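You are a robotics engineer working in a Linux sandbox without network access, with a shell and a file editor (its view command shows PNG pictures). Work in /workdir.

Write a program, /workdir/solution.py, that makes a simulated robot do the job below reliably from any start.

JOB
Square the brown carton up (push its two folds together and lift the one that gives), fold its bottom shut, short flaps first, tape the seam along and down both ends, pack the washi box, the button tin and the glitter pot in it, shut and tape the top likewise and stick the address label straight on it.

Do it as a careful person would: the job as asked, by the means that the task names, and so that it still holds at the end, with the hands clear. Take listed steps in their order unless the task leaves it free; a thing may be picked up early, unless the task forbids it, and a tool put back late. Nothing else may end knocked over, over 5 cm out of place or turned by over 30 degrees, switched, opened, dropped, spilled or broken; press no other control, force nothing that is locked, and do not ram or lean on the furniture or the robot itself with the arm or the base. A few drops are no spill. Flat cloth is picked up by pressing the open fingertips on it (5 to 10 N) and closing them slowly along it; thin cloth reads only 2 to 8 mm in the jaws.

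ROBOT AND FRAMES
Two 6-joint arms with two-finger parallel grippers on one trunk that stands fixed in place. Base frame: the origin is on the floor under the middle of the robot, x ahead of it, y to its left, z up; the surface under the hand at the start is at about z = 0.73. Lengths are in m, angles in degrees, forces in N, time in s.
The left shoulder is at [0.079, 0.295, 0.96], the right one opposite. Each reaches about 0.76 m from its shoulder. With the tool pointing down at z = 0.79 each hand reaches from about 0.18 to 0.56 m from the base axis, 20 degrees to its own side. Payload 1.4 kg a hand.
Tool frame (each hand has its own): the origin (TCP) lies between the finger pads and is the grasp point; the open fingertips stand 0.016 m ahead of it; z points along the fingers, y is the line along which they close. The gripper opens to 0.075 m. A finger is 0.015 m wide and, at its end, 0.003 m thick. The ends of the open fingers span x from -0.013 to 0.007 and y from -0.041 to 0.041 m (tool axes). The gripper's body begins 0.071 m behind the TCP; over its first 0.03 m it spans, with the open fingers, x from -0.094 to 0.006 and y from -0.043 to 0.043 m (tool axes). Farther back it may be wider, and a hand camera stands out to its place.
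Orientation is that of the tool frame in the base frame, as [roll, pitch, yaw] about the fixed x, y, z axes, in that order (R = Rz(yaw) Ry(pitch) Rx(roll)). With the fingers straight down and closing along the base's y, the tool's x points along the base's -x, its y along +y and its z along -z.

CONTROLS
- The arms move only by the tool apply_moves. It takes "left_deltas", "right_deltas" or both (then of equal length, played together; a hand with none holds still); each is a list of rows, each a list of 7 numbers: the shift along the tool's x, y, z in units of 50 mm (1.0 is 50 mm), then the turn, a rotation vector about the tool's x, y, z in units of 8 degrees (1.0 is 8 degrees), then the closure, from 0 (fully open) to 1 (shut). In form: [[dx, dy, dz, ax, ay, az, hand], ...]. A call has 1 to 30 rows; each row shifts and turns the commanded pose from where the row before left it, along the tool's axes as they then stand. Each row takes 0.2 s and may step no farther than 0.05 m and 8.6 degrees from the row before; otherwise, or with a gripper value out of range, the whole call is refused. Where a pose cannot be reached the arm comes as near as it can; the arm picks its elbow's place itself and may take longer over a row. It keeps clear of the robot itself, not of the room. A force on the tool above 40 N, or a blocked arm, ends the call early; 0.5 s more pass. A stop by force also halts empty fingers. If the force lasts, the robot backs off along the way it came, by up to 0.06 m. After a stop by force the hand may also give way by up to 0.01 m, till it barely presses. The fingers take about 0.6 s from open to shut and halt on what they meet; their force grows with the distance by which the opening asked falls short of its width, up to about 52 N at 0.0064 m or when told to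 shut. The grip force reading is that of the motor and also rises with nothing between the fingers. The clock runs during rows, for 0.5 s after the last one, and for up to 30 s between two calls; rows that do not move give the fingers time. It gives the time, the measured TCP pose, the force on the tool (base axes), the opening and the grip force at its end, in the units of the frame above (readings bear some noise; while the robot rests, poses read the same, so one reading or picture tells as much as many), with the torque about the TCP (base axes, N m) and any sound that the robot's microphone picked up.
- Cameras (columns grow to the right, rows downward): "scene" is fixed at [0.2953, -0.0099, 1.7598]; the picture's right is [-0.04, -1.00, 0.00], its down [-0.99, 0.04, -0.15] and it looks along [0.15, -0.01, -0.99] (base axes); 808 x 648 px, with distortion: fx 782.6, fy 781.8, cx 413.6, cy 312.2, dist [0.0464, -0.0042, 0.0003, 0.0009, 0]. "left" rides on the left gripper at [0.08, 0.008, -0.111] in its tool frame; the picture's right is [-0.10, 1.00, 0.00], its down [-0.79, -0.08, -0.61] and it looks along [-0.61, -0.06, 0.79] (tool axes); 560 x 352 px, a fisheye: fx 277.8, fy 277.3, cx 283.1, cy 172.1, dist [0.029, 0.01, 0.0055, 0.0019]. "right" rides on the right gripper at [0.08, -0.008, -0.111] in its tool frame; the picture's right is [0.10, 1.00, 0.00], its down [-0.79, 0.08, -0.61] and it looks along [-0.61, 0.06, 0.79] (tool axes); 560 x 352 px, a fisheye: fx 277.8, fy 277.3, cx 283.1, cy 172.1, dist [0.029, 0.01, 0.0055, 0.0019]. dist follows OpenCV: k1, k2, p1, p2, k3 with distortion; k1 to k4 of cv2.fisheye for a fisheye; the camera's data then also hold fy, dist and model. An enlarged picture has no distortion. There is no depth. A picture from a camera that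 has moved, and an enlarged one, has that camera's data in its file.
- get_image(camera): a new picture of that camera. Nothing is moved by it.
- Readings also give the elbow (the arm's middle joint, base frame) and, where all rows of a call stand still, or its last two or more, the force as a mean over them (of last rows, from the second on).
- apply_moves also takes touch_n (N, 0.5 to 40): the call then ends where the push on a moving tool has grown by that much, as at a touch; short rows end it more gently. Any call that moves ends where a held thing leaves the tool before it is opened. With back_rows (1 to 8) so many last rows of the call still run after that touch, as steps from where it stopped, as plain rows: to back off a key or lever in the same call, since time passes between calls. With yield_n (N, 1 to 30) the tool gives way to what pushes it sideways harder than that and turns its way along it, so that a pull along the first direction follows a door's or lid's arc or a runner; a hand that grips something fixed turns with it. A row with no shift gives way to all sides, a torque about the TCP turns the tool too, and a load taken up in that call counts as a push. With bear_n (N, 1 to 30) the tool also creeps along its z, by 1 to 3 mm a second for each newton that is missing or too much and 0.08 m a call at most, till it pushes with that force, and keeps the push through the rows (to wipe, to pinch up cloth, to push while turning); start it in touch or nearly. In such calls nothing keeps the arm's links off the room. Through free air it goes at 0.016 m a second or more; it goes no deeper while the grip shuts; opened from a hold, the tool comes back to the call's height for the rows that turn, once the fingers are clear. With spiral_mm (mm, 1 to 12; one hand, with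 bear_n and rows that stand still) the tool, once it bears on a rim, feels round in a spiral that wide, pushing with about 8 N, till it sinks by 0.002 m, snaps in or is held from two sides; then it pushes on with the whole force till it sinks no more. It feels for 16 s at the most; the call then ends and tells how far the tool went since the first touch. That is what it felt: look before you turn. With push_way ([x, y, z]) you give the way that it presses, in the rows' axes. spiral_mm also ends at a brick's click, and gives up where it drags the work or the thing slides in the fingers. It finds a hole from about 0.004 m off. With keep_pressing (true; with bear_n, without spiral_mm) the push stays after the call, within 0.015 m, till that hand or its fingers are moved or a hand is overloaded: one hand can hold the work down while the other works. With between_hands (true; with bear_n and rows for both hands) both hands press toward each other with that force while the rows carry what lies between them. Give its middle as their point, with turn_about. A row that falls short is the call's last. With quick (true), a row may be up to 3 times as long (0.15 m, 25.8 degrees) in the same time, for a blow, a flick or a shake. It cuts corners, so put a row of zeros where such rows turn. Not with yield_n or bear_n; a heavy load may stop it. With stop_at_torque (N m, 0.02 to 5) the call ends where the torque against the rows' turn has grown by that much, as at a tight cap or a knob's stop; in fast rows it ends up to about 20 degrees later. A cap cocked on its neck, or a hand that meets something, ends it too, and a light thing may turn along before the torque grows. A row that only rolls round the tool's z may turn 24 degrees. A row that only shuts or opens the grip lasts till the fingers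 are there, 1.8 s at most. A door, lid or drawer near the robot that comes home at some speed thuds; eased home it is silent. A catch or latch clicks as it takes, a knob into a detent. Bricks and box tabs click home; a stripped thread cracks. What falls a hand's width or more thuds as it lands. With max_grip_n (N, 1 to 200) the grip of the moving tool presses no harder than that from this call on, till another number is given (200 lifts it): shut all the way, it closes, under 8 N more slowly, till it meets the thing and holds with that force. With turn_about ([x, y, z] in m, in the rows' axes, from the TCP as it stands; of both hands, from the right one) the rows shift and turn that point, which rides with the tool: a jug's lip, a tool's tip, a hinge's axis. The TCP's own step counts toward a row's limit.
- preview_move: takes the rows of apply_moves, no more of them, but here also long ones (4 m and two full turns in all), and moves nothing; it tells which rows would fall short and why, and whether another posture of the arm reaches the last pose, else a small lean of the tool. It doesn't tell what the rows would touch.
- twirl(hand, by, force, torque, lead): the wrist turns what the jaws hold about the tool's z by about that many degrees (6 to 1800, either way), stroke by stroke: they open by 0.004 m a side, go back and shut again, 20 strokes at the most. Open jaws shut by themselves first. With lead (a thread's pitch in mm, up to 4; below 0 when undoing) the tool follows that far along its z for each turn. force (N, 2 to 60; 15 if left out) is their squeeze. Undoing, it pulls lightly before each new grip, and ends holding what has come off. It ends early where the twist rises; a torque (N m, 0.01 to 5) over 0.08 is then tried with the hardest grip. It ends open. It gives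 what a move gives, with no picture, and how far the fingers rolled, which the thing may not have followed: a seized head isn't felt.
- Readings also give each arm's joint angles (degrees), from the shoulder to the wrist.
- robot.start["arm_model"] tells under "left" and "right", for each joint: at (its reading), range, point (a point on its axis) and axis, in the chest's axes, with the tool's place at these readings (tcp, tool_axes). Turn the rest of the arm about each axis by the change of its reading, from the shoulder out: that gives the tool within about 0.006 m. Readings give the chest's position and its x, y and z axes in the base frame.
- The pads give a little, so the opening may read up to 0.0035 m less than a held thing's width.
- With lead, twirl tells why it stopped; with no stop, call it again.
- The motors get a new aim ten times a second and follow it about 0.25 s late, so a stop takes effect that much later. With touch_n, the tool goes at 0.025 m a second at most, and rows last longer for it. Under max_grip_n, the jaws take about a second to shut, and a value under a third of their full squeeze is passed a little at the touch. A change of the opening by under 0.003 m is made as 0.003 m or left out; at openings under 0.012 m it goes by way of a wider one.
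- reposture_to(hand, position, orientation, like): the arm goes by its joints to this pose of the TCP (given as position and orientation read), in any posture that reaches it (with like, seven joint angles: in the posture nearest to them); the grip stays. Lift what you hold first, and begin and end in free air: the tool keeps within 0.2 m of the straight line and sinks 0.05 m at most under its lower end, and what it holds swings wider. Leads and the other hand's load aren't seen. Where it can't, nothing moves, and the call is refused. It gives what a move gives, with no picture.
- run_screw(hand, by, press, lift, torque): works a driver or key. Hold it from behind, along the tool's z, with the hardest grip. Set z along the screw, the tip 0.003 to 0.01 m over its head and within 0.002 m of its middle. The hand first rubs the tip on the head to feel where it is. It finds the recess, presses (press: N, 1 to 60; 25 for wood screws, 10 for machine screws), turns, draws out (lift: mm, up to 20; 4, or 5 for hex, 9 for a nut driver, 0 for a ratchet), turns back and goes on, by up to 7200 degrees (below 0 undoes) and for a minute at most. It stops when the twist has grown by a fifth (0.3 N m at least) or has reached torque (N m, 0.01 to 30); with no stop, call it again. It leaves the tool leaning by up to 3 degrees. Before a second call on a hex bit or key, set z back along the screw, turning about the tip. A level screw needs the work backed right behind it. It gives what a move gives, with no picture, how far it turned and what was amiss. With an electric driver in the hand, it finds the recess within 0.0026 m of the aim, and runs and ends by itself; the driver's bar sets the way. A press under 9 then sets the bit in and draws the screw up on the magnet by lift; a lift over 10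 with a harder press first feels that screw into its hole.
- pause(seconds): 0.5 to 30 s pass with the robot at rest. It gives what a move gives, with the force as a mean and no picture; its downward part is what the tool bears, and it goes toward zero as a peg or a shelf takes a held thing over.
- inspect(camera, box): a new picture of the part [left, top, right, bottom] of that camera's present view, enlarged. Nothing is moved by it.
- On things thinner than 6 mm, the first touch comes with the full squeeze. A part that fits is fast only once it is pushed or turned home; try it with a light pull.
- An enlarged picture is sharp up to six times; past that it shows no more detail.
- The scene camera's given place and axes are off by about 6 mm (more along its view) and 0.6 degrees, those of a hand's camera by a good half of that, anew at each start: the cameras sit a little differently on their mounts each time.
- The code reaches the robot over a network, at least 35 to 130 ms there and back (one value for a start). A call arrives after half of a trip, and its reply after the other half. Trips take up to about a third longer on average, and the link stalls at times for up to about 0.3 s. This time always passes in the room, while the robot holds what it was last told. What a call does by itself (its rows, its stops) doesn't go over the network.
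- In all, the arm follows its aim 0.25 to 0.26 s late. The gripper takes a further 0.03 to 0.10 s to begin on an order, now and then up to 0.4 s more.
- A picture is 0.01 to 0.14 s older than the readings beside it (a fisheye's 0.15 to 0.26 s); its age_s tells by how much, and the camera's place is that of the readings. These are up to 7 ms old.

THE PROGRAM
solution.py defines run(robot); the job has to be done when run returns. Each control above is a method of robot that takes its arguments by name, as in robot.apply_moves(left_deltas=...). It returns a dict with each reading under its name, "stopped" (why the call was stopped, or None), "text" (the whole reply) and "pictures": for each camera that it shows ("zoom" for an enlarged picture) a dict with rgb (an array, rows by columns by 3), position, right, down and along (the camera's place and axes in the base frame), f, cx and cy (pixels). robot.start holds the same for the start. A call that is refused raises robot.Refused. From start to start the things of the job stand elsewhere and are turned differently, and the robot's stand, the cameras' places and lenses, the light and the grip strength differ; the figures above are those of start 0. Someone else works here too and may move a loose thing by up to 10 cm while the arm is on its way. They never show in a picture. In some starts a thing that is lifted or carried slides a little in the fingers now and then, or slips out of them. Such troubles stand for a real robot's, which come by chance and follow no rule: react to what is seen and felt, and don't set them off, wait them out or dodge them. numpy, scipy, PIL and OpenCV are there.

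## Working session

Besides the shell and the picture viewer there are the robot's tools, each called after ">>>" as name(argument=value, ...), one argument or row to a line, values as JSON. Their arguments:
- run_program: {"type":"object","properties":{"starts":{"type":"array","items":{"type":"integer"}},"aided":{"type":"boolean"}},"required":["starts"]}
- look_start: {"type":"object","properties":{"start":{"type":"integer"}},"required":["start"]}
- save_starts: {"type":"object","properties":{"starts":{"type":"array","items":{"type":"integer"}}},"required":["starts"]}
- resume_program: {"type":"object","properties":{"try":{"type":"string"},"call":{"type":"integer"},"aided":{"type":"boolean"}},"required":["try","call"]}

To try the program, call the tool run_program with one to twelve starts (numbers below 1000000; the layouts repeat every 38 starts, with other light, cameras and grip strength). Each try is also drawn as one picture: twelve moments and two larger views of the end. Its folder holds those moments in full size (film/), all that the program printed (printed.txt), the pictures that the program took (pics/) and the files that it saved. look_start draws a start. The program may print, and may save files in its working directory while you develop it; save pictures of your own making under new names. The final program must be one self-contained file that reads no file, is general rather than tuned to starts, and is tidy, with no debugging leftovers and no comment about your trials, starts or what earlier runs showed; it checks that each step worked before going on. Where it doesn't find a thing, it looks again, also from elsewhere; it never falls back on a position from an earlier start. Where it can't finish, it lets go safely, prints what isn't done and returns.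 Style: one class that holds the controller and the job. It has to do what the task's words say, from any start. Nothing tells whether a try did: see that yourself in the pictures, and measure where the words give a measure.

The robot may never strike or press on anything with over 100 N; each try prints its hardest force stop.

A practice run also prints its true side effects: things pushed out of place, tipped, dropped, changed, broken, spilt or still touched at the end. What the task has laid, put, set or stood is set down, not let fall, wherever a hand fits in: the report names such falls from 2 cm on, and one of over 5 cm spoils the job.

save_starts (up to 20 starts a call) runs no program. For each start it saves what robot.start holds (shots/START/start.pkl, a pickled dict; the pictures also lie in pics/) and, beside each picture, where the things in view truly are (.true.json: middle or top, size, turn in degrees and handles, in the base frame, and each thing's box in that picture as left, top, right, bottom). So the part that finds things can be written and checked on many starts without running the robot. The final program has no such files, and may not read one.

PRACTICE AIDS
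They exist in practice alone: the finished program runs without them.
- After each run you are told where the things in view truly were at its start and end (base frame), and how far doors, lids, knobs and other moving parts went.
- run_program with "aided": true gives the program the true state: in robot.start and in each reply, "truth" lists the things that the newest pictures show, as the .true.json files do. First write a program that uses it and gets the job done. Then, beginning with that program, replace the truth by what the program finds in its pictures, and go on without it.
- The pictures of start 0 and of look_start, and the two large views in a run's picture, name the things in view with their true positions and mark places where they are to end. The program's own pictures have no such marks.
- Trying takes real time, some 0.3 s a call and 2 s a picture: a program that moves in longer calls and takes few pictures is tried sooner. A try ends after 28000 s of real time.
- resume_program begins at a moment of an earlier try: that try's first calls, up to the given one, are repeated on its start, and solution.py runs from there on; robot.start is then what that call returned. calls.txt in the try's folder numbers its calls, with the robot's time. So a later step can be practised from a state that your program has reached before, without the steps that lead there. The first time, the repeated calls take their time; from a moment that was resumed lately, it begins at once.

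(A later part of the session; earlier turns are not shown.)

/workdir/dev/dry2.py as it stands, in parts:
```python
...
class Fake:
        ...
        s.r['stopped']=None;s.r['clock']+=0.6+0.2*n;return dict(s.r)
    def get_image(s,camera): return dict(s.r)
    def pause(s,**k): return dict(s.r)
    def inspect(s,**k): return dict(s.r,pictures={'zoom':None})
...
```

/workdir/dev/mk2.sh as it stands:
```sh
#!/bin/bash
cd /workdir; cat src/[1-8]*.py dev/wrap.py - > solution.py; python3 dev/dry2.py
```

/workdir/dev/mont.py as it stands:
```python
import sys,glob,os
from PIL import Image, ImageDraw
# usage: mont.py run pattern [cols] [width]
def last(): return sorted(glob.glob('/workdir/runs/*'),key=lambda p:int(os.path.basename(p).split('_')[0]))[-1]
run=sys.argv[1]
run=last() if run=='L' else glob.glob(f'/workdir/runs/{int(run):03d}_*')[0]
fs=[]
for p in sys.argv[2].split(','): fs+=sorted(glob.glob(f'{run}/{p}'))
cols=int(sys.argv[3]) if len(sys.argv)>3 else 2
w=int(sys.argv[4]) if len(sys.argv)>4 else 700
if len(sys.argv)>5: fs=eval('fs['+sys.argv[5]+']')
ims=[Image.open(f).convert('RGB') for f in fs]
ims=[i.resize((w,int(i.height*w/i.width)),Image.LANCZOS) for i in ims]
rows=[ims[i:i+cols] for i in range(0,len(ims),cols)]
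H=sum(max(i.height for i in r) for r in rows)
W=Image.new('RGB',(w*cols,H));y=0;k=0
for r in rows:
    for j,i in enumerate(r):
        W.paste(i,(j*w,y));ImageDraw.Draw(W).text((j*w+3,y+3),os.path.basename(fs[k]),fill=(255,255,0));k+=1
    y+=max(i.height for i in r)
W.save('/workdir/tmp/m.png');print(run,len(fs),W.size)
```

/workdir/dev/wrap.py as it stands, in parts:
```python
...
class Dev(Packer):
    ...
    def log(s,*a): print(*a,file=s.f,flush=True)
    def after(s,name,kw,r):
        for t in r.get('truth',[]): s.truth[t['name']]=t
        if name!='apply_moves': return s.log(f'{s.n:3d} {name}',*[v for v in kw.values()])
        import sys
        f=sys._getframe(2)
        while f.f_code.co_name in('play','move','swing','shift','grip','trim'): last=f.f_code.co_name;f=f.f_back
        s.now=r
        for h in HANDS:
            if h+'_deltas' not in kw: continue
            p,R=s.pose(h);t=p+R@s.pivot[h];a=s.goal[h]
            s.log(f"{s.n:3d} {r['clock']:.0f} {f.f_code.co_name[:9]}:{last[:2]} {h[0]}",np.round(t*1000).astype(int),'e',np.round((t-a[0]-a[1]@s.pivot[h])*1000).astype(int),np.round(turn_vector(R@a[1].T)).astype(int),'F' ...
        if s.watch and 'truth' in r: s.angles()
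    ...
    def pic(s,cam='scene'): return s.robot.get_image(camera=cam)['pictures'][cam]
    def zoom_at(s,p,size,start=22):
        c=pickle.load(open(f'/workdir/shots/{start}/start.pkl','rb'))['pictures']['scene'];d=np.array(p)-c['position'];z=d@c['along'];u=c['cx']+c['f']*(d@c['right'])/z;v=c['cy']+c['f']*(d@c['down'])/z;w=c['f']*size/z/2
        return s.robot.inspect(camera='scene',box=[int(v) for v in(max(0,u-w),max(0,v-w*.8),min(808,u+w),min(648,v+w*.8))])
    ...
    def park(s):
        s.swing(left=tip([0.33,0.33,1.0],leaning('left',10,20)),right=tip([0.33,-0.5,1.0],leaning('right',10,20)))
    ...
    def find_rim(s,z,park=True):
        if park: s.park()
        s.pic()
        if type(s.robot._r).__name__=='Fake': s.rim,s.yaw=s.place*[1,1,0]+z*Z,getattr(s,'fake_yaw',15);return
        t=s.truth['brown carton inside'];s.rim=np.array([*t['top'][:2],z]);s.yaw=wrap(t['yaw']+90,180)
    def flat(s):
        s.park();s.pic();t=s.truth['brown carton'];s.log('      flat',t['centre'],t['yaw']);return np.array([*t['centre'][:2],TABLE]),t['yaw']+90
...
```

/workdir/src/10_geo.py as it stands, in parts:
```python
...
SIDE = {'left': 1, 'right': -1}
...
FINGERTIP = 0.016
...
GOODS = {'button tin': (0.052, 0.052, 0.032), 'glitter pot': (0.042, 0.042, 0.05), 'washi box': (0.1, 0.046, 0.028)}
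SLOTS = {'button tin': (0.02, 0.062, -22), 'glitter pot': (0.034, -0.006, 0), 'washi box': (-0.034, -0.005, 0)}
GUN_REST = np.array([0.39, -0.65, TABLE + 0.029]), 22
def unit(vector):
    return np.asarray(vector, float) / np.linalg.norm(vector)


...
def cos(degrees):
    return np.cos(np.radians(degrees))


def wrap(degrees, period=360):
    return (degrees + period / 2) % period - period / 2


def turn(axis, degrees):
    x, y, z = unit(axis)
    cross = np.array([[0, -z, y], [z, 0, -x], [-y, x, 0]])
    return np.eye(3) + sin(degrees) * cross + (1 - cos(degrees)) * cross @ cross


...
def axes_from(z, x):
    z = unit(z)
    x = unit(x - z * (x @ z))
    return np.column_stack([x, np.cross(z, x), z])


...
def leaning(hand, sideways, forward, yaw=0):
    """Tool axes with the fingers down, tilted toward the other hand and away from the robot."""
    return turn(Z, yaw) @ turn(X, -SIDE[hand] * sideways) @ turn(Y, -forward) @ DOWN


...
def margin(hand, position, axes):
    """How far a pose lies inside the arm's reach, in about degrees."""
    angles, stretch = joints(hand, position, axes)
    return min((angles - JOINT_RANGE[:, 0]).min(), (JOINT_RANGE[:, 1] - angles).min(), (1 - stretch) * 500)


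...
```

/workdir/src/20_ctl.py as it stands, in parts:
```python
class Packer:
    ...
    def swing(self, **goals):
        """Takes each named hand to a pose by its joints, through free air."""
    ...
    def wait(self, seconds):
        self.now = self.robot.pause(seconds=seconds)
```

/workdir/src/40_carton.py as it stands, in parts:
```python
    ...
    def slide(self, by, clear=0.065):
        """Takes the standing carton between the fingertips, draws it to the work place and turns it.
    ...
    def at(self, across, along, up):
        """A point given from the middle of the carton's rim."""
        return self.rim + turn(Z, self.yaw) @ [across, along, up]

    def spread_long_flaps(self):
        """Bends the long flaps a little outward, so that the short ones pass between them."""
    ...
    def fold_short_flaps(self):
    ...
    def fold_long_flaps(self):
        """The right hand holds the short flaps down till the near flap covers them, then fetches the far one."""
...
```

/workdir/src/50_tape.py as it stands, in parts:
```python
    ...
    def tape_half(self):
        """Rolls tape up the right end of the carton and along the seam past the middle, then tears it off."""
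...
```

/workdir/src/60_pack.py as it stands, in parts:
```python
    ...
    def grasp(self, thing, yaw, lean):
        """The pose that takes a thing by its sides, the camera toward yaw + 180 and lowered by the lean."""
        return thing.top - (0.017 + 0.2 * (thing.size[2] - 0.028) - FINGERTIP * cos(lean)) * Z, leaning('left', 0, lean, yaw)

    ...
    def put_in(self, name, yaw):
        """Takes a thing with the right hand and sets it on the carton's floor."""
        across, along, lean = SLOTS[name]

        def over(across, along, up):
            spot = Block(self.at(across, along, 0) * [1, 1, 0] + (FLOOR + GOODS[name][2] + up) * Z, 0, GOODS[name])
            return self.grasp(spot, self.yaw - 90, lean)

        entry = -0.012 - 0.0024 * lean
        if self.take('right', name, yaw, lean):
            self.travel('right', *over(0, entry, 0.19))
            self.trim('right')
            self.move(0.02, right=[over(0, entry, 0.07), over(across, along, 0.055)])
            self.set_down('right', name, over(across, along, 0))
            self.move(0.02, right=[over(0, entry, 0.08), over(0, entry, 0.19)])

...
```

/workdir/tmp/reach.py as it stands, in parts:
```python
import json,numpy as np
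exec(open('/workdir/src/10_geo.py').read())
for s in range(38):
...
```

```bash
cd /workdir; dev/lg 250 150 | grep -vE 'park|travel|get_image' | head -110
```

```text
runs/069_start22
192 394 turn_over:sw l [391 13 957] e [-4 6 -3] [2 0 -1] F [-2 1 1] o 0 m 62 
192 394 turn_over:sw r [472 -313 956] e [-2 -3 -4] [-1 0 0] F [-3 0 1] o 0 m 22 
193 396 turn_over:mo l [391 -11 828] e [-9 2 -2] [1 1 -1] F [0 0 2] o 0 m 57 
193 396 turn_over:mo r [466 -291 830] e [-3 -1 0] [0 1 0] F [0 0 1] o 0 m 44 
194 396 turn_over:tr l [401 -13 830] e [1 -1 0] [0 -1 0] F [-1 1 2] o 0 m 58 
194 396 turn_over:tr r [472 -292 827] e [2 -2 -3] [0 -1 0] F [1 0 1] o 0 m 43 
195 401 through:mo l [409 -45 902] e [2 -4 -3] [0 -1 -1] F [-1 8 -5] o 0 m 60 
195 401 through:mo r [469 -258 901] e [7 4 -4] [1 -2 1] F [3 -6 -3] o 0 m 38 
196 405 through:mo l [346 -226 878] e [-9 1 0] [0 1 -2] F [1 7 2] o 0 m 54 
196 405 through:mo r [365 -443 880] e [10 10 2] [3 -2 -2] F [1 -6 1] o 0 m 5 
197 pause 1.5
198 412 through:mo l [462 -230 812] e [4 -3 4] [-1 -1 0] F [-7 7 1] o 0 m 6 
198 412 through:mo r [464 -454 805] e [6 0 -3] [0 -2 0] F [0 -1 0] o 0 m 10 
199 414 through:mo l [469 -182 947] e [11 -6 7] [-1 -3 1] F [-7 5 -1] o 0 m 8 
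199 414 through:mo r [461 -506 931] e [3 -3 -9] [-1 -1 1] F [1 0 -2] o 0 m 5 
 ROLL [(180, [0.428, -0.452, 0.78]), (180, [0.425, -0.228, 0.78]), (180, [0.508, -0.339, 0.78])] [0.344, -0.341, 0.78] 90
 button tin [0.664, 0.248, 0.752] -95.0 0
 glitter pot [0.641, 0.162, 0.761] -105.0 0
 washi box [0.57, 0.227, 0.75] -108.0 0
 button tin [0.664, 0.248, 0.752] -95.0 0
 glitter pot [0.641, 0.162, 0.761] -105.0 0
 washi box [0.57, 0.227, 0.75] -108.0 0
209 426 take:tr l [673 240 817] e [2 0 1] [0 0 0] F [0 0 2] o 75 m 22 
210 427 take:mo l [673 239 752] e [2 -1 2] [0 0 0] F [0 0 3] o 75 m 27 
211 430 take:gr l [675 239 751] e [4 -1 1] [0 -1 0] F [6 1 3] o 51 m 27 
212 431 take:sh l [676 238 815] e [5 -2 -5] [0 -1 0] F [1 0 -4] o 51 m 21 
216 439 set_down:mo l [382 -154 767] e [-2 0 2] [1 1 0] F [-1 1 2] o 51 m 26 
217 439 set_down:tr l [384 -155 764] e [0 0 -1] [0 0 0] F [0 -1 1] o 51 m 27 
218 441 set_down:mo l [383 -155 746] e [-2 0 4] [0 0 0] F [-4 4 7] o 51 m 28 
219 443 set_down:gr l [383 -155 748] e [-2 -1 5] [0 0 0] F [-1 0 1] o 64 m 28 
220 444 set_down:sh l [385 -158 792] e [1 -3 -5] [-1 0 0] F [0 -1 -2] o 64 m 24 
 button tin [0.391, -0.137, 0.746] -166.0 0
 glitter pot [0.641, 0.162, 0.761] -105.0 0
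 washi box [0.571, 0.227, 0.75] -108.0 0
227 457 take:tr r [395 -140 808] e [0 1 -1] [0 0 0] F [-3 -2 1] o 75 m 28 
228 458 take:mo r [396 -140 743] e [1 2 -2] [0 0 0] F [-1 0 2] o 75 m 28 
229 461 take:gr r [398 -139 742] e [3 3 -2] [1 0 0] F [-1 1 1] o 51 m 28 
230 462 take:sh r [399 -138 809] e [4 4 -6] [1 -1 0] F [0 1 -2] o 51 m 28 
234 472 put_in:tr r [425 -294 938] e [0 -1 -4] [0 0 0] F [4 -2 1] o 51 m 12 
235 474 put_in:mo r [444 -272 808] e [0 0 1] [0 0 0] F [-4 1 0] o 51 m 38 
236 475 set_down:mo r [463 -274 780] e [18 -3 7] [-1 -4 0] F [-2 2 7] o 51 m 41 the right forearm leant on something, up to 14 N:
237 476 set_down:tr r [465 -275 775] e [20 -3 3] [-1 -5 0] F [-2 2 12] o 51 m 42 the right forearm leant on something, up to 22 N:
238 478 set_down:mo r [476 -275 757] e [31 -4 7] [-1 -7 0] F [-1 3 15] o 51 m 42 the right forearm leant on something, up to 26 N:
239 478 set_down:gr r [478 -275 757] e [33 -3 7] [-1 -7 0] F [-2 4 14] o 64 m 42 the right forearm leant on something, up to 27 N:
240 480 set_down:sh r [436 -268 798] e [-9 3 -8] [1 2 -1] F [0 0 -3] o 64 m 37 the right forearm leant on something, up to 27 N:
241 482 put_in:mo r [419 -290 934] e [-7 3 -8] [1 2 -1] F [1 0 -2] o 64 m 10 
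 button tin [0.479, -0.282, 0.753] -25.0 0
 glitter pot [0.641, 0.162, 0.761] -105.0 0
 washi box [0.571, 0.227, 0.75] -108.0 0
 button tin [0.479, -0.282, 0.753] -25.0 0
 glitter pot [0.641, 0.162, 0.761] -105.0 0
 washi box [0.571, 0.227, 0.75] -108.0 0
251 492 take:tr l [651 160 830] e [2 0 0] [0 0 0] F [-9 3 1] o 75 m 16 
252 494 take:mo l [652 160 766] e [3 0 2] [0 0 0] F [0 1 3] o 75 m 25 
253 497 take:gr l [656 159 766] e [7 -2 2] [0 -1 0] F [-6 0 2] o 40 m 25 
254 498 take:sh l [656 157 831] e [6 -3 -3] [0 -1 0] F [8 -2 -1] o 40 m 14 
258 505 set_down:mo l [387 -150 779] e [-3 3 1] [1 0 1] F [-2 1 2] o 40 m 48 
259 506 set_down:tr l [390 -153 778] e [0 0 -1] [0 0 0] F [-6 6 1] o 40 m 48 
260 507 set_down:mo l [391 -155 761] e [1 -2 5] [0 0 0] F [-1 0 6] o 40 m 50 
261 509 set_down:gr l [391 -156 762] e [1 -2 6] [-1 0 0] F [-1 -1 0] o 54 m 50 
262 510 set_down:sh l [392 -157 806] e [2 -4 -5] [-1 -1 0] F [1 -1 -3] o 54 m 43 
 button tin [0.479, -0.282, 0.753] -25.0 0
 glitter pot [0.392, -0.137, 0.755] 177.0 0
 washi box [0.571, 0.227, 0.75] -108.0 0
269 520 take:tr r [394 -136 821] e [2 1 -3] [0 0 0] F [-1 0 1] o 75 m 34 
270 522 take:mo r [395 -136 758] e [3 1 0] [0 0 0] F [0 0 1] o 75 m 45 
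271 525 take:gr r [396 -136 756] e [4 1 -2] [0 -1 0] F [0 -1 0] o 41 m 45 
272 527 take:sh r [400 -137 822] e [8 0 -6] [0 -1 0] F [-1 1 -3] o 41 m 33 
276 533 put_in:tr r [431 -352 955] e [1 -1 -1] [0 0 0] F [2 -1 -1] o 41 m 9 
277 535 put_in:mo r [464 -345 824] e [0 0 2] [0 0 0] F [-6 1 0] o 41 m 33 
278 537 set_down:mo r [464 -344 788] e [0 1 2] [0 0 0] F [0 0 2] o 41 m 40 
279 537 set_down:tr r [466 -345 787] e [2 0 0] [0 0 0] F [0 0 1] o 41 m 40 
280 539 set_down:mo r [465 -345 765] e [1 0 0] [0 0 0] F [0 0 1] o 41 m 40 
281 540 set_down:gr r [466 -344 763] e [2 1 -2] [0 -1 0] F [1 0 1] o 54 m 40 
282 541 set_down:sh r [467 -345 816] e [3 0 -4] [0 -1 0] F [1 0 -2] o 54 m 34 
283 544 put_in:mo r [437 -352 953] e [7 -1 -3] [0 -1 -1] F [1 0 -2] o 54 m 9 
 button tin [0.49, -0.285, 0.753] -16.0 0
 glitter pot [0.471, -0.341, 0.759] 66.0 0
 washi box [0.571, 0.227, 0.75] -108.0 0
 button tin [0.49, -0.285, 0.753] -16.0 0
 glitter pot [0.471, -0.341, 0.759] 66.0 0
 washi box [0.571, 0.227, 0.75] -108.0 0
293 553 take:tr l [577 231 812] e [4 -2 0] [0 -1 0] F [-8 1 0] o 75 m 15 
294 555 take:mo l [575 233 749] e [1 -1 2] [0 0 0] F [0 0 1] o 75 m 24 
295 558 take:gr l [579 232 748] e [6 -2 1] [0 -1 0] F [8 -2 3] o 45 m 24 
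296 560 take:sh l [579 232 811] e [5 -2 -6] [0 -1 0] F [1 0 -3] o 45 m 14 
300 566 set_down:mo l [395 -123 765] e [-2 2 4] [1 0 0] F [0 0 2] o 45 m 34 
301 567 set_down:tr l [397 -125 760] e [0 0 -1] [0 0 0] F [-5 7 0] o 45 m 34 
302 568 set_down:mo l [397 -125 744] e [0 0 5] [0 0 0] F [-1 -1 12] o 45 m 36 
303 570 set_down:gr l [397 -125 745] e [0 0 6] [0 0 0] F [-1 1 1] o 58 m 36 
304 571 set_down:sh l [398 -129 787] e [1 -4 -7] [-1 -1 0] F [0 0 -2] o 58 m 29 
 button tin [0.49, -0.285, 0.753] -16.0 0
 glitter pot [0.471, -0.341, 0.759] 66.0 0
 washi box [0.391, -0.119, 0.744] -180.0 0
311 582 take:tr r [393 -118 805] e [2 1 -1] [1 0 0] F [-1 0 0] o 75 m 36 
312 583 take:mo r [394 -118 741] e [3 1 0] [0 0 0] F [-1 -1 2] o 75 m 48 
313 586 take:gr r [395 -117 740] e [4 2 -1] [0 -1 0] F [1 0 2] o 45 m 48 
314 588 take:sh r [397 -117 804] e [6 2 -7] [0 -1 0] F [0 0 -2] o 45 m 35 
318 594 put_in:tr r [455 -362 937] e [2 -1 -2] [0 0 0] F [6 -1 1] o 45 m 9 
319 596 put_in:mo r [421 -357 805] e [2 2 1] [0 0 -1] F [5 -1 -2] o 45 m 42 
320 597 set_down:mo r [422 -358 772] e [3 1 3] [0 -1 -1] F [0 2 1] o 45 m 48 
321 598 set_down:tr r [422 -360 769] e [3 -1 0] [0 -1 0] F [-1 0 2] o 45 m 48 
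322 599 set_down:mo r [421 -360 748] e [1 -1 1] [0 -1 0] F [0 0 1] o 45 m 52 
323 600 set_down:gr r [422 -360 747] e [3 0 0] [0 -1 0] F [-3 1 1] o 58 m 52 
324 602 set_down:sh r [422 -359 797] e [3 0 -5] [0 -1 0] F [0 1 -3] o 58 m 42 
325 604 put_in:mo r [457 -362 935] e [3 -1 -4] [0 -1 1] F [0 0 -2] o 58 m 9 
 button tin [0.486, -0.288, 0.753] -15.0 0
 glitter pot [0.482, -0.339, 0.759] 67.0 0
 washi box [0.42, -0.357, 0.751] 100.0 0
```

```bash
cd /workdir; ls runs/069_start22/film; python3 dev/mont.py 69 'film/*.png' 3 460 6:12
```

```text
00_392s.png
01_418s.png
02_419s.png
03_448s.png
04_485s.png
05_486s.png
06_514s.png
07_541s.png
08_547s.png
09_575s.png
10_607s.png
11_607s.png
/workdir/runs/069_start22 6 (1380, 574)
```

View /workdir/tmp/m.png

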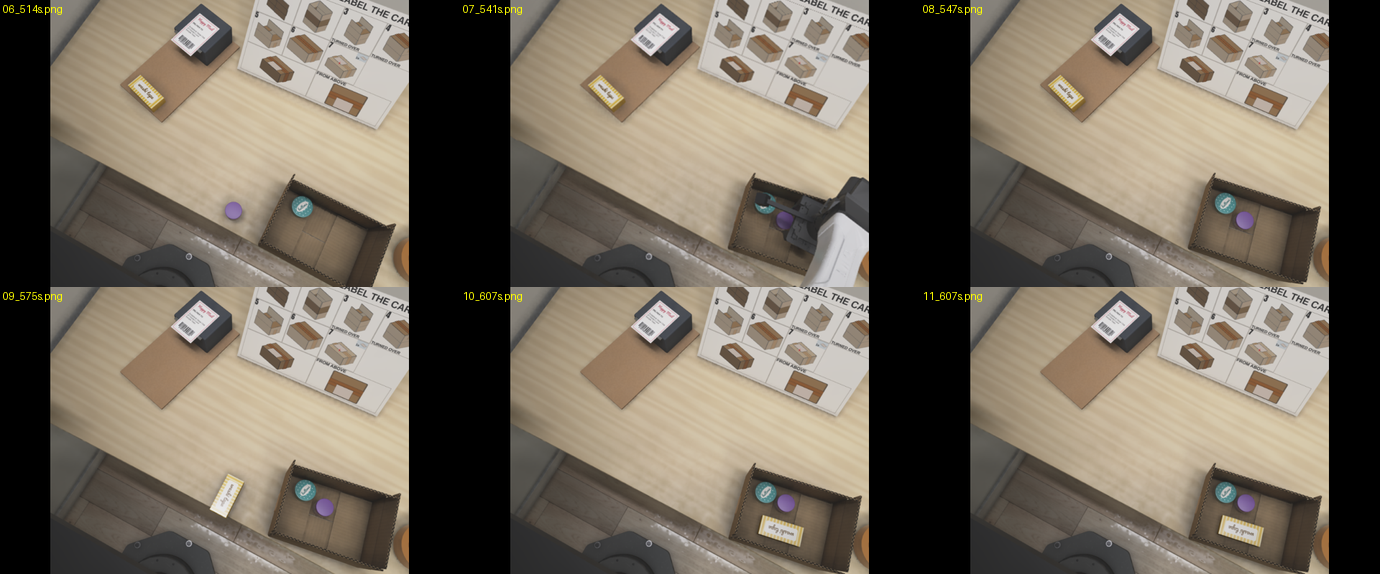

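```bash
cd /workdir; tail -3 runs/069_start22/calls.txt; python3 - <<'E'
s=open('src/10_geo.py').read()
s=s.replace("SLOTS = {'button tin': (0.02, 0.062, -22), 'glitter pot': (0.034, -0.006, 0), 'washi box': (-0.034, -0.005, 0)}","SLOTS = {'button tin': (-0.028, 0.064, -20), 'glitter pot': (0.03, -0.006, 0), 'washi box': (-0.032, -0.032, 0)}")
open('src/10_geo.py','w').write(s)
s=open('src/60_pack.py').read()
s=s.replace("""        return thing.top - (0.017 + 0.2 * (thing.size[2] - 0.028) - FINGERTIP * cos(lean)) * Z, leaning('left', 0, lean, yaw)""",
"""        length, width, height = thing.size
        offset = [0.45 * (width - length), 0, FINGERTIP * cos(lean) - 0.011 - 0.2 * height]
        return thing.top + turn(Z, yaw) @ offset, leaning('left', 0, lean, yaw)""")
s=s.replace("entry = -0.012 - 0.0024 * lean","entry = 0.8 * along - 0.007")
open('src/60_pack.py','w').write(s)
E
cat > tmp/main.py <<'E'
def run(robot):
    b=Dev(robot,69,328);b.watch=True;b.fake_yaw=9
    if type(robot).__name__!='Fake': b.find_rim(0.827,False)
    b.slide(15-b.yaw,0.11);b.fake_yaw=15;b.find_rim(0.827)
    b.spread_long_flaps();b.find_rim(0.827);b.fold_short_flaps();b.find_rim(0.827);b.fold_long_flaps();b.find_rim(0.831)
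    b.slide(15-b.yaw);b.find_rim(0.831)
    b.tape_half();b.find_rim(0.831)
    for by in(-63,-92,None):
        b.slide(by or wrap(15-b.yaw,180));b.fake_yaw=wrap(b.yaw+(by or 0),180) if by else 15;b.find_rim(0.831)
    b.tape_half();b.find_rim(0.831)
    b.zoom_at(b.rim,0.35)
E
dev/mk2.sh < tmp/main.py
```

```text
326 606.7 s apply_moves
327 606.7 s get_image
328 606.8 s get_image
eased call 1 right 10 [-38.  73.  14. 107.  48. -37.] 1.045
dry ok 114 calls 250 s
```

>>> resume_program(
  try="069_start22",
  call=328,
  aided=true,
)

```text
start 22: the program ran to its end; ended at 879 s after 128 calls; force stops 0; side effects: none; picture: runs/070_start22/film.png
truly, at the start (base frame, m): brown carton middle [0.484, -0.094, 0.732], turned -91.0 degrees; washi box middle [0.57, 0.227, 0.75], turned -108.0 degrees; brown carton inside top [0.442, -0.094, 0.813], turned -91.0 degrees; button tin middle [0.664, 0.248, 0.752], turned -95.0 degrees; glitter pot middle [0.641, 0.162, 0.761], turned -105.0 degrees; address label middle [0.765, 0.175, 0.811], turned -105.0 degrees; brown carton left bottom flap middle [0.4, -0.063, 0.738], turned to 0.0 degrees (shut 90.0, open 0.0); brown carton front bottom flap middle [0.395, -0.093, 0.732], turned to 0.0 degrees (shut 90.0, open 0.0); brown carton back bottom flap middle [0.393, -0.253, 0.741], turned to 0.0 degrees (shut 90.0, open 0.0); brown carton left wall middle [0.485, -0.064, 0.738], turned to 2.0 degrees (shut 90.0, open 0.0); brown carton back wall middle [0.482, -0.254, 0.741], turned to 178.0 degrees (shut 90.0, open 0.0); brown carton left top flap middle [0.57, -0.065, 0.738], turned to 0.0 degrees (shut 90.0, open 0.0); brown carton front top flap middle [0.573, -0.095, 0.732], turned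 to 0.0 degrees (shut 90.0, open 0.0); brown carton back top flap middle [0.571, -0.255, 0.741], turned to 0.0 degrees (shut 90.0, open 0.0)
truly, at the end (base frame, m): brown carton middle [0.454, -0.072, 0.78], turned -12.0 degrees; washi box middle [0.444, -0.125, 0.751], turned -12.0 degrees; button tin middle [0.482, -0.213, 0.753], turned -127.0 degrees; glitter pot middle [0.436, -0.19, 0.759], turned -46.0 degrees; address label middle [0.765, 0.175, 0.811], turned -105.0 degrees; red tape gun middle [0.455, -0.603, 0.759], turned 21.0 degrees; brown carton back wall middle [0.419, -0.232, 0.78], turned to 89.9 degrees (shut 90.0, open 0.0); brown carton back top flap middle [0.427, -0.192, 0.828], turned to 90.2 degrees (shut 90.0, open 0.0); brown carton left top flap middle [0.367, -0.137, 0.824], turned to 90.0 degrees (shut 90.0, open 0.0); brown carton right top flap middle [0.506, -0.167, 0.824], turned to 90.0 degrees (shut 90.0, open 0.0); brown carton back bottom flap middle [0.427, -0.192, 0.732], turned to 90.0 degrees (shut 90.0, open 0.0); brown carton left wall middle [0.327, -0.128, 0.78], turned to 90.1 degrees (shut 90.0, open 0.0); brown carton front top flap middle [0.446, -0.112, 0.828], turned to 90.3 degrees (shut 90.0, open 0.0)
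truly, parts that move: brown carton left bottom flap turns from 90 (shut) to 0 (open) degrees: 0 at the start, 0 to 90 on the way, 89.7 at the end; brown carton front bottom flap turns from 90 (shut) to 0 (open) degrees: 0 at the start, 0 to 90.3 on the way, 90 at the end; brown carton back bottom flap turns from 90 (shut) to 0 (open) degrees: 0 at the start, 0 to 90.3 on the way, 90 at the end; brown carton left wall turns from 90 (shut) to 0 (open) degrees: 2 at the start, 2 to 90.1 on the way, 90.1 at the end; brown carton back wall turns from 90 (shut) to 0 (open) degrees: 178 at the start, 89.9 to 178 on the way, 89.9 at the end; brown carton left top flap turns from 90 (shut) to 0 (open) degrees: 0 at the start, -0.2 to 114.2 on the way, 90 at the end; brown carton front top flap turns from 90 (shut) to 0 (open) degrees: 0 at the start, -2.4 to 90.3 on the way, 90.3 at the end; brown carton back top flap turns from 90 (shut) to 0 (open) degrees: 0 at the start, -7 to 90.3 on the way, 90.2 at the end
```

```bash
cd /workdir; dev/lg 400 170 | grep -E 'wall|heard|leant|stop|tape_half:mo r|hold_down:mo|fold_long' | cut -c1-130; python3 dev/mont.py L 'film/*.png,pics/*zoom.png' 4 340 1:13
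```

```text
 wall 90 B [90,90,90,90] T [0,0,-1,12] [0.447,-0.353,0.738] 99.0 90
 wall 90 B [90,90,90,90] T [0,0,-1,12] [0.447,-0.352,0.738] 99.0 90
 wall 90 B [90,90,90,90] T [0,0,-1,12] [0.436,-0.148,0.738] 105.0 90
 wall 90 B [90,90,90,90] T [0,0,-1,-3] [0.425,-0.152,0.738] 108.0 90
 wall 90 B [90,90,90,90] T [110,119,-2,-3] [0.425,-0.152,0.738] 108.0 90
 wall 90 B [90,90,90,90] T [64,70,-1,-3] [0.43,-0.152,0.738] 106.0 90
351 660 fold_long:sw l [272 -119 958] e [-7 3 0] [1 0 -2] F [-2 2 0] o 0 m 45 
351 660 fold_long:sw r [444 -96 944] e [-1 0 -3] [-1 -1 2] F [0 0 2] o 0 m 26 
352 661 fold_long:tr l [279 -123 958] e [-1 -1 0] [0 0 0] F [-2 4 1] o 0 m 44 
352 661 fold_long:tr r [447 -95 946] e [2 1 -1] [0 0 0] F [-5 0 -1] o 0 m 26 
353 664 fold_long:mo l [294 -121 902] e [5 -2 0] [0 0 2] F [-1 0 2] o 0 m 45 the right forearm leant on something, up to 13 N:
353 664 fold_long:mo r [459 -92 822] e [14 4 15] [2 -2 -1] F [-4 0 15] o 0 m 39 the right forearm leant on something, up to 13 N:
 wall 90 B [90,90,90,90] T [113,93,-1,-6] [0.431,-0.152,0.74] 106.0 91
354 667 fold_long:mo l [361 -105 864] e [-2 -6 5] [-2 1 1] F [-7 4 4] o 0 m 54 the right forearm leant on something, up to 12 N:
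 wall 90 B [90,90,90,90] T [114,92,51,-7] [0.431,-0.152,0.739] 105.0 91
355 668 fold_long:mo r [473 -126 943] e [7 3 -4] [1 0 -2] F [0 0 -2] o 0 m 18 the right forearm leant on something, up to 11 N:
 wall 90 B [90,90,90,90] T [87,87,48,-3] [0.435,-0.152,0.738] 103.0 90
356 671 fold_long:sw r [499 -81 953] e [-2 4 -4] [1 2 -1] F [5 0 0] o 0 m 41 
357 673 fold_long:mo r [513 -80 884] e [3 2 -2] [0 0 0] F [7 1 -1] o 0 m 54 
 wall 90 B [90,90,90,90] T [87,87,48,11] [0.435,-0.153,0.738] 103.0 90
358 676 fold_long:mo l [377 -113 835] e [-7 -20 10] [-5 2 -3] F [-8 7 22] o 0 m 47 
358 676 fold_long:mo r [510 -82 888] e [10 3 1] [0 -2 0] F [-1 -1 1] o 0 m 55 
 wall 90 B [90,90,90,90] T [90,90,90,14] [0.442,-0.16,0.738] 106.0 90
359 679 fold_long:mo r [457 -97 827] e [15 5 2] [1 -3 -1] F [1 -1 14] o 0 m 47 
 wall 90 B [90,90,90,90] T [90,90,90,90] [0.442,-0.16,0.738] 106.0 90
361 691 fold_long:mo l [380 -104 919] e [11 -7 1] [-1 -2 2] F [0 -1 -2] o 0 m 49 
361 691 fold_long:mo r [465 -95 924] e [1 0 -6] [0 0 1] F [0 0 -3] o 0 m 51 
 wall 90 B [90,90,90,90] T [87,87,53,52] [0.442,-0.159,0.738] 105.0 90
 wall 90 B [90,90,90,90] T [87,87,53,52] [0.442,-0.159,0.738] 106.0 90
 wall 90 B [90,90,90,90] T [87,87,53,52] [0.442,-0.159,0.738] 107.0 90
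373 710 hold_down:mo l [419 -89 892] e [-4 3 1] [1 1 0] F [-1 1 2] o 75 m 62 
375 714 hold_down:mo l [424 -92 828] e [0 -1 -3] [0 0 0] F [-7 6 27] o 74 m 68 
 wall 90 B [90,90,90,90] T [90,90,90,90] [0.442,-0.159,0.738] 107.0 90
 wall 90 B [90,90,90,90] T [90,90,90,90] [0.442,-0.159,0.738] 106.0 90
384 733 tape_half:mo r [464 -308 768] e [-11 8 -1] [1 2 1] F [-1 0 -2] o 22 m 39 
386 737 tape_half:mo r [462 -260 776] e [-4 22 7] [4 0 2] F [4 -11 -5] o 22 m 33 heard:rip
387 740 tape_half:mo r [431 -216 865] e [-36 66 26] [13 5 5] F [0 0 -8] o 22 m 35 heard:rip, rip
388 743 tape_half:mo r [448 -254 832] e [-14 9 -11] [2 3 0] F [1 0 4] o 22 m 50 
389 748 tape_half:mo r [436 -148 834] e [8 -11 -9] [-2 -2 1] F [3 -2 6] o 22 m 38 heard:rip, rip, rip
390 751 tape_half:mo r [454 -184 952] e [14 -4 1] [0 -2 -1] F [-5 1 -7] o 22 m 59 heard:snap
391 753 tape_half:mo r [498 -355 931] e [13 -5 0] [-1 -2 -2] F [-4 4 -7] o 22 m 36 
 wall 90 B [90,90,90,90] T [90,90,90,90] [0.442,-0.159,0.738] 107.0 90
 wall 90 B [90,90,90,90] T [90,90,90,90] [0.442,-0.159,0.738] 109.0 90
 wall 90 B [90,90,90,90] T [90,90,90,90] [0.442,-0.159,0.738] 47.0 90
 wall 90 B [90,90,90,90] T [90,90,90,90] [0.442,-0.159,0.738] 46.0 90
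 wall 90 B [90,90,90,90] T [90,90,90,90] [0.442,-0.159,0.738] -13.0 90
427 817 hold_down:mo l [418 -89 893] e [-6 3 2] [1 1 0] F [-1 1 2] o 75 m 62 
429 821 hold_down:mo l [412 -83 824] e [-12 8 -7] [1 4 0] F [-3 13 31] o 75 m 68 
 wall 90 B [90,90,90,90] T [90,90,90,90] [0.442,-0.159,0.738] -12.0 90
438 840 tape_half:mo r [464 -307 765] e [-11 9 -4] [1 2 1] F [-1 1 -2] o 22 m 39 
440 843 tape_half:mo r [448 -247 780] e [-19 35 11] [7 2 3] F [1 -11 -3] o 22 m 33 
441 847 tape_half:mo r [430 -215 867] e [-37 67 28] [13 5 5] F [0 0 -6] o 22 m 34 
442 849 tape_half:mo r [448 -293 807] e [-13 -30 -36] [-6 3 -1] F [2 -2 -4] o 22 m 50 
443 855 tape_half:mo r [423 -234 786] e [-5 -97 -57] [-17 2 -4] F [4 -11 -1] o 22 m 39 
444 858 tape_half:mo r [449 -183 951] e [9 -2 0] [0 -1 -1] F [-4 1 -8] o 22 m 59 
445 859 tape_half:mo r [497 -356 933] e [12 -7 2] [-1 -2 -2] F [-4 4 -6] o 22 m 36 
/workdir/runs/070_start22 12 (1360, 696)
```

View /workdir/tmp/m.png

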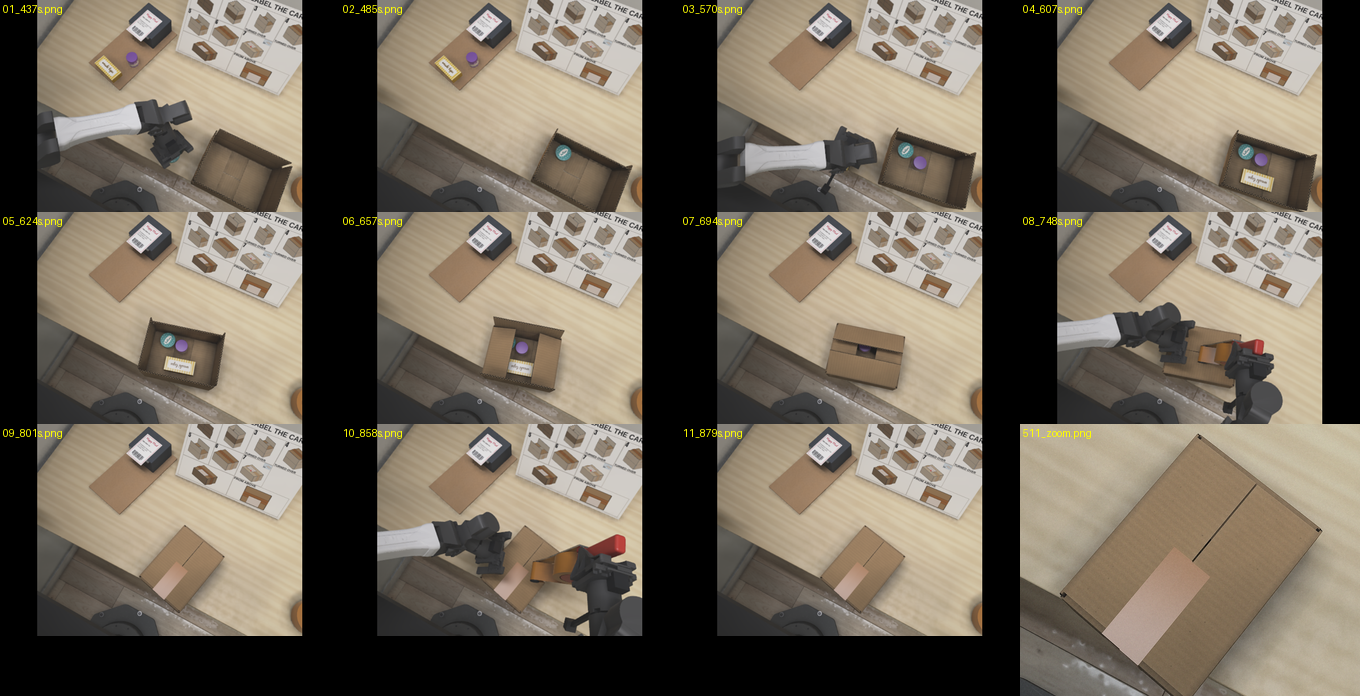

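```bash
cd /workdir; dev/lg 400 100 | grep -E 'get_image' | tr '\n' ' '; python3 - <<'E'
s=open('dev/wrap.py').read()
old=s[s.index("        t=s.truth['brown carton inside'];s.rim="):s.index("    def flat(s)")]
s=s.replace(old,'''        c=[];T={t['name']:t for t in s._last};ref=s.truth['brown carton inside']['top'] if 'brown carton inside' in T else getattr(s,'rim',s.place) if abs(getattr(s,'rim',s.place)[1]-s.place[1])<0.06 else s.place
        if 'brown carton inside' in T: t=T['brown carton inside'];c=[(np.array(t['top']),t['yaw'])]
        for n,t in T.items():
            if n=='brown carton': yaw=t['yaw'];d=0.0817*turn(Z,yaw)@Y
            elif n.startswith('brown') and n.endswith('wall'):
                v=np.array(t['centre'])-t['pivot'];yaw=np.degrees(np.arctan2(v[1],v[0]));d=turn(Z,yaw)@Y*(0.0817 if 'back' in n else 0.1117);yaw+=0 if 'back' in n else 90
            else: continue
            c.append((min((np.array(t['centre'])+k*d for k in(1,-1)),key=lambda p:np.linalg.norm((p-ref)[:2])),yaw))
        if not c:
            for n,t in T.items():
                if n.endswith('top flap') and('front' in n or 'back' in n):
                    v=np.array(t['centre'])-t['pivot'];d=unit(v*[1,1,0]);c.append((np.array(t['pivot'])+0.0817*d,np.degrees(np.arctan2(d[1],d[0]))+90))
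        s.rim=np.r_[np.mean([p for p,_ in c],0)[:2],z];y0=c[0][1];s.yaw=wrap(y0+np.mean([wrap(y-y0,180) for _,y in c])+90,180);s.log('      rim',s.rim,round(s.yaw,1),len(c))
''')
s=s.replace("        for t in r.get('truth',[]): s.truth[t['name']]=t\n        if name","        for t in r.get('truth',[]): s.truth[t['name']]=t\n        s._last=r.get('truth',[])\n        if name")
open('dev/wrap.py','w').write(s)
E
```

```text
329 get_image scene 337 get_image scene 342 get_image scene 350 get_image scene 363 get_image scene 371 get_image scene 401 get_image scene 409 get_image scene 417 get_image scene 425 get_image scene 455 get_image scene 
```

```bash
cd /workdir; cat > tmp/main.py <<'E'
def run(robot):
    b=Dev(robot,70,401);b.watch=False;b.fake_yaw=17
    b.find_rim(0.831,False)
    for by in(-63,-92,None):
        b.slide(by or wrap(15-b.yaw,180));b.fake_yaw=wrap(b.yaw+(by or 0),180) if by else 15;b.find_rim(0.831)
    b.tape_half();b.find_rim(0.831)
    b.zoom_at(b.rim,0.35)
    def look(hand,at,eye,up):
        d=unit(np.array(at)-eye);c=np.array([-0.61,-0.06*SIDE[hand],0.79]);u=np.array([0.79,0.08*SIDE[hand],0.61])
        R=axes_from(d,np.array(up,float))@axes_from(c,u).T
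        b.swing(**{hand:(np.array(eye)-R@[0.08,0.008*SIDE[hand],-0.111],R)});b.wait(0.5);b.pic(hand);b.robot.inspect(camera=hand,box=[180,110,380,240])
    look('right',b.at(0,-0.113,-0.03),b.at(0.0,-0.3,0.12),[0,1,0]);b.park()
    look('left',[0.74,0.18,0.8],[0.53,0.2,0.93],[0,0,1])
    look('left',b.at(0,0.113,-0.03),b.at(0.0,0.3,0.12),[0,-1,0]);b.park()
    b.zoom_at([0.765,0.175,0.8],0.2)
E
dev/mk2.sh < tmp/main.py
```

```text
eased call 51 right 21 [-26. 102.  14. 147.  27.  30.] 1.024
eased call 53 left 60 [  13.   75.   98.  -89.   98. -175.] 0.745
eased call 54 left 12 [ 16.  58. 128. -86.  18. 158.] 0.542
dry ok 56 calls 131 s
```

```bash
cd /workdir; python3 - <<'E'
s=open('tmp/main.py').read()
a=s.index("    def look(");b=s.index("    look('right'")
s=s[:a]+s[b:]
s=s.replace("    look('right',b.at(0,-0.113,-0.03),b.at(0.0,-0.3,0.12),[0,1,0])","    b.peek('right',b.at(0,-0.113,-0.03),b.at(0.0,-0.3,0.12))").replace("    look('left',[0.74,0.18,0.8],[0.53,0.2,0.93],[0,0,1])","    b.peek('left',[0.74,0.18,0.8],[0.52,0.2,0.95])").replace("    look('left',b.at(0,0.113,-0.03),b.at(0.0,0.3,0.12),[0,-1,0])","    b.peek('left',b.at(0,0.113,-0.03),b.at(0.0,0.3,0.12))")
open('tmp/main.py','w').write(s)
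open('dev/wrap.py','a').write('''    def peek(s,hand,at,eye):
        d=unit(np.array(at)-eye);c=np.array([-0.61,-0.06*SIDE[hand],0.79]);u=np.array([0.79,0.08*SIDE[hand],0.61]);P=[]
        for roll in range(0,360,15):
            R=turn(d,roll)@axes_from(d,Z)@axes_from(c,u).T;p=np.array(eye)-R@[0.08,0.008*SIDE[hand],-0.111];P.append((min(margin(hand,p,R),500*(p[2]-0.84)),roll,p,R))
        m,_,p,R=max(P,key=lambda q:q[:2]);s.log('      peek',m,p)
        s.swing(**{hand:(p,R)});s.wait(0.5);s.pic(hand);s.robot.inspect(camera=hand,box=[180,110,380,240])
''')
E
sed -i 's/def get_image(s,camera): return dict(s.r)/def get_image(s,camera): return dict(s.r,pictures={camera:None})/' dev/dry2.py; dev/mk2.sh < tmp/main.py; grep peek tmp/log.txt
```

```text
dry ok 55 calls 124 s
      peek 10.88022134840061 [ 0.491 -0.339  0.862]
458 108 peek:sw r [ 490 -336  846] e [0 0 0] [0 0 0] F [-1 -1  0] o 75 m 14 
      peek 16.95223520365885 [0.634 0.194 0.874]
463 115 peek:sw l [647 202 869] e [0 0 0] [0 0 0] F [-1  0  0] o 75 m 29 
      peek 13.153345342685864 [0.386 0.035 0.866]
467 121 peek:sw l [380  21 860] e [0 0 0] [0 0 0] F [-1  0  0] o 75 m 21 
```

>>> resume_program(
  try="070_start22",
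  call=401,
  aided=true,
)

```text
start 22: the program ran to its end; ended at 905 s after 71 calls; force stops 0; side effects: goods board was pushed out of place; picture: runs/071_start22/film.png
truly, at the start (base frame, m): brown carton middle [0.484, -0.094, 0.732], turned -91.0 degrees; washi box middle [0.57, 0.227, 0.75], turned -108.0 degrees; brown carton inside top [0.442, -0.094, 0.813], turned -91.0 degrees; button tin middle [0.664, 0.248, 0.752], turned -95.0 degrees; glitter pot middle [0.641, 0.162, 0.761], turned -105.0 degrees; address label middle [0.765, 0.175, 0.811], turned -105.0 degrees; brown carton left bottom flap middle [0.4, -0.063, 0.738], turned to 0.0 degrees (shut 90.0, open 0.0); brown carton front bottom flap middle [0.395, -0.093, 0.732], turned to 0.0 degrees (shut 90.0, open 0.0); brown carton back bottom flap middle [0.393, -0.253, 0.741], turned to 0.0 degrees (shut 90.0, open 0.0); brown carton left wall middle [0.485, -0.064, 0.738], turned to 2.0 degrees (shut 90.0, open 0.0); brown carton back wall middle [0.482, -0.254, 0.741], turned to 178.0 degrees (shut 90.0, open 0.0); brown carton left top flap middle [0.57, -0.065, 0.738], turned to 0.0 degrees (shut 90.0, open 0.0); brown carton front top flap middle [0.573, -0.095, 0.732], turned to 0.0 degrees (shut 90.0, open 0.0); brown carton back top flap middle [0.571, -0.255, 0.741], turned to 0.0 degrees (shut 90.0, open 0.0)
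truly, at the end (base frame, m): brown carton middle [0.534, -0.13, 0.78], turned -74.0 degrees; address label middle [0.661, 0.124, 0.811], turned -88.0 degrees; red tape gun middle [0.457, -0.601, 0.759], turned 23.0 degrees; brown carton right top flap middle [0.474, -0.221, 0.824], turned to 90.0 degrees (shut 90.0, open 0.0); brown carton right wall middle [0.484, -0.26, 0.78], turned to 90.1 degrees (shut 90.0, open 0.0); brown carton back top flap middle [0.415, -0.163, 0.828], turned to 90.3 degrees (shut 90.0, open 0.0); brown carton back wall middle [0.376, -0.174, 0.78], turned to 89.9 degrees (shut 90.0, open 0.0); brown carton front top flap middle [0.494, -0.141, 0.828], turned to 90.3 degrees (shut 90.0, open 0.0); card mat middle [0.584, 0.121, 0.733], turned -88.0 degrees; brown carton left wall middle [0.425, -0.044, 0.78], turned to 90.1 degrees (shut 90.0, open 0.0)
truly, parts that move: brown carton left bottom flap turns from 90 (shut) to 0 (open) degrees: 0 at the start, 0 to 89.9 on the way, 89.7 at the end; brown carton front bottom flap turns from 90 (shut) to 0 (open) degrees: 0 at the start, 0 to 90.2 on the way, 90 at the end; brown carton back bottom flap turns from 90 (shut) to 0 (open) degrees: 0 at the start, 0 to 90.2 on the way, 90 at the end; brown carton left wall turns from 90 (shut) to 0 (open) degrees: 2 at the start, 2 to 90.1 on the way, 90.1 at the end; brown carton back wall turns from 90 (shut) to 0 (open) degrees: 178 at the start, 89.9 to 178 on the way, 89.9 at the end; brown carton left top flap turns from 90 (shut) to 0 (open) degrees: 0 at the start, -0.2 to 114.2 on the way, 90 at the end; brown carton front top flap turns from 90 (shut) to 0 (open) degrees: 0 at the start, -2.4 to 90.3 on the way, 90.3 at the end;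 brown carton back top flap turns from 90 (shut) to 0 (open) degrees: 0 at the start, -7 to 90.3 on the way, 90.3 at the end
```

```bash
cd /workdir; dev/lg 400 170 | grep -E 'rim|heard|leant|stop|tape_half:mo r|get_im' | cut -c1-130; ls runs/071*/pics; python3 dev/mont.py L 'pics/*zoom.png,pics/*left.png,pics/*right.png' 3 460
```

```text
402 get_image scene
 rim [0.441 -0.146 0.831] 17.6 4
410 get_image scene
 rim [0.437 -0.151 0.831] -44.2 4
418 get_image scene
 rim [0.439 -0.155 0.831] 49.6 4
426 get_image scene
 rim [0.448 -0.147 0.831] 16.5 5
439 840 tape_half:mo r [474 -294 766] e [-12 9 -3] [1 2 1] F [-1 -1 -2] o 22 m 40 
441 844 tape_half:mo r [479 -261 774] e [4 9 5] [2 -1 2] F [5 -11 -5] o 22 m 34 heard:rip
442 848 tape_half:mo r [437 -205 865] e [-39 65 26] [13 5 5] F [-1 0 -7] o 22 m 35 heard:rip, rip
443 850 tape_half:mo r [457 -248 831] e [-13 2 -12] [1 3 0] F [3 -2 5] o 22 m 51 
444 856 tape_half:mo r [439 -137 832] e [5 -12 -11] [-3 -1 1] F [4 -2 5] o 22 m 40 heard:rip, rip, rip, rip
445 858 tape_half:mo r [458 -172 953] e [12 -3 2] [0 -2 -1] F [-4 1 -7] o 22 m 59 heard:snap
446 860 tape_half:mo r [508 -343 934] e [12 -6 3] [-1 -2 -2] F [-4 3 -7] o 22 m 37 
456 get_image scene
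 rim [0.454 -0.152 0.831] 16.3 4
460 get_image right
465 get_image left
469 get_image left
459_scene.json
459_scene.png
460_scene.json
460_scene.png
468_scene.json
468_scene.png
476_scene.json
476_scene.png
484_scene.json
484_scene.png
515_scene.json
515_scene.png
516_zoom.json
516_zoom.png
519_right.json
519_right.png
520_zoom.json
520_zoom.png
524_left.json
524_left.png
525_zoom.json
525_zoom.png
528_left.json
528_left.png
529_zoom.json
529_zoom.png
531_zoom.json
531_zoom.png
/workdir/runs/071_start22 8 (1380, 1209)
```

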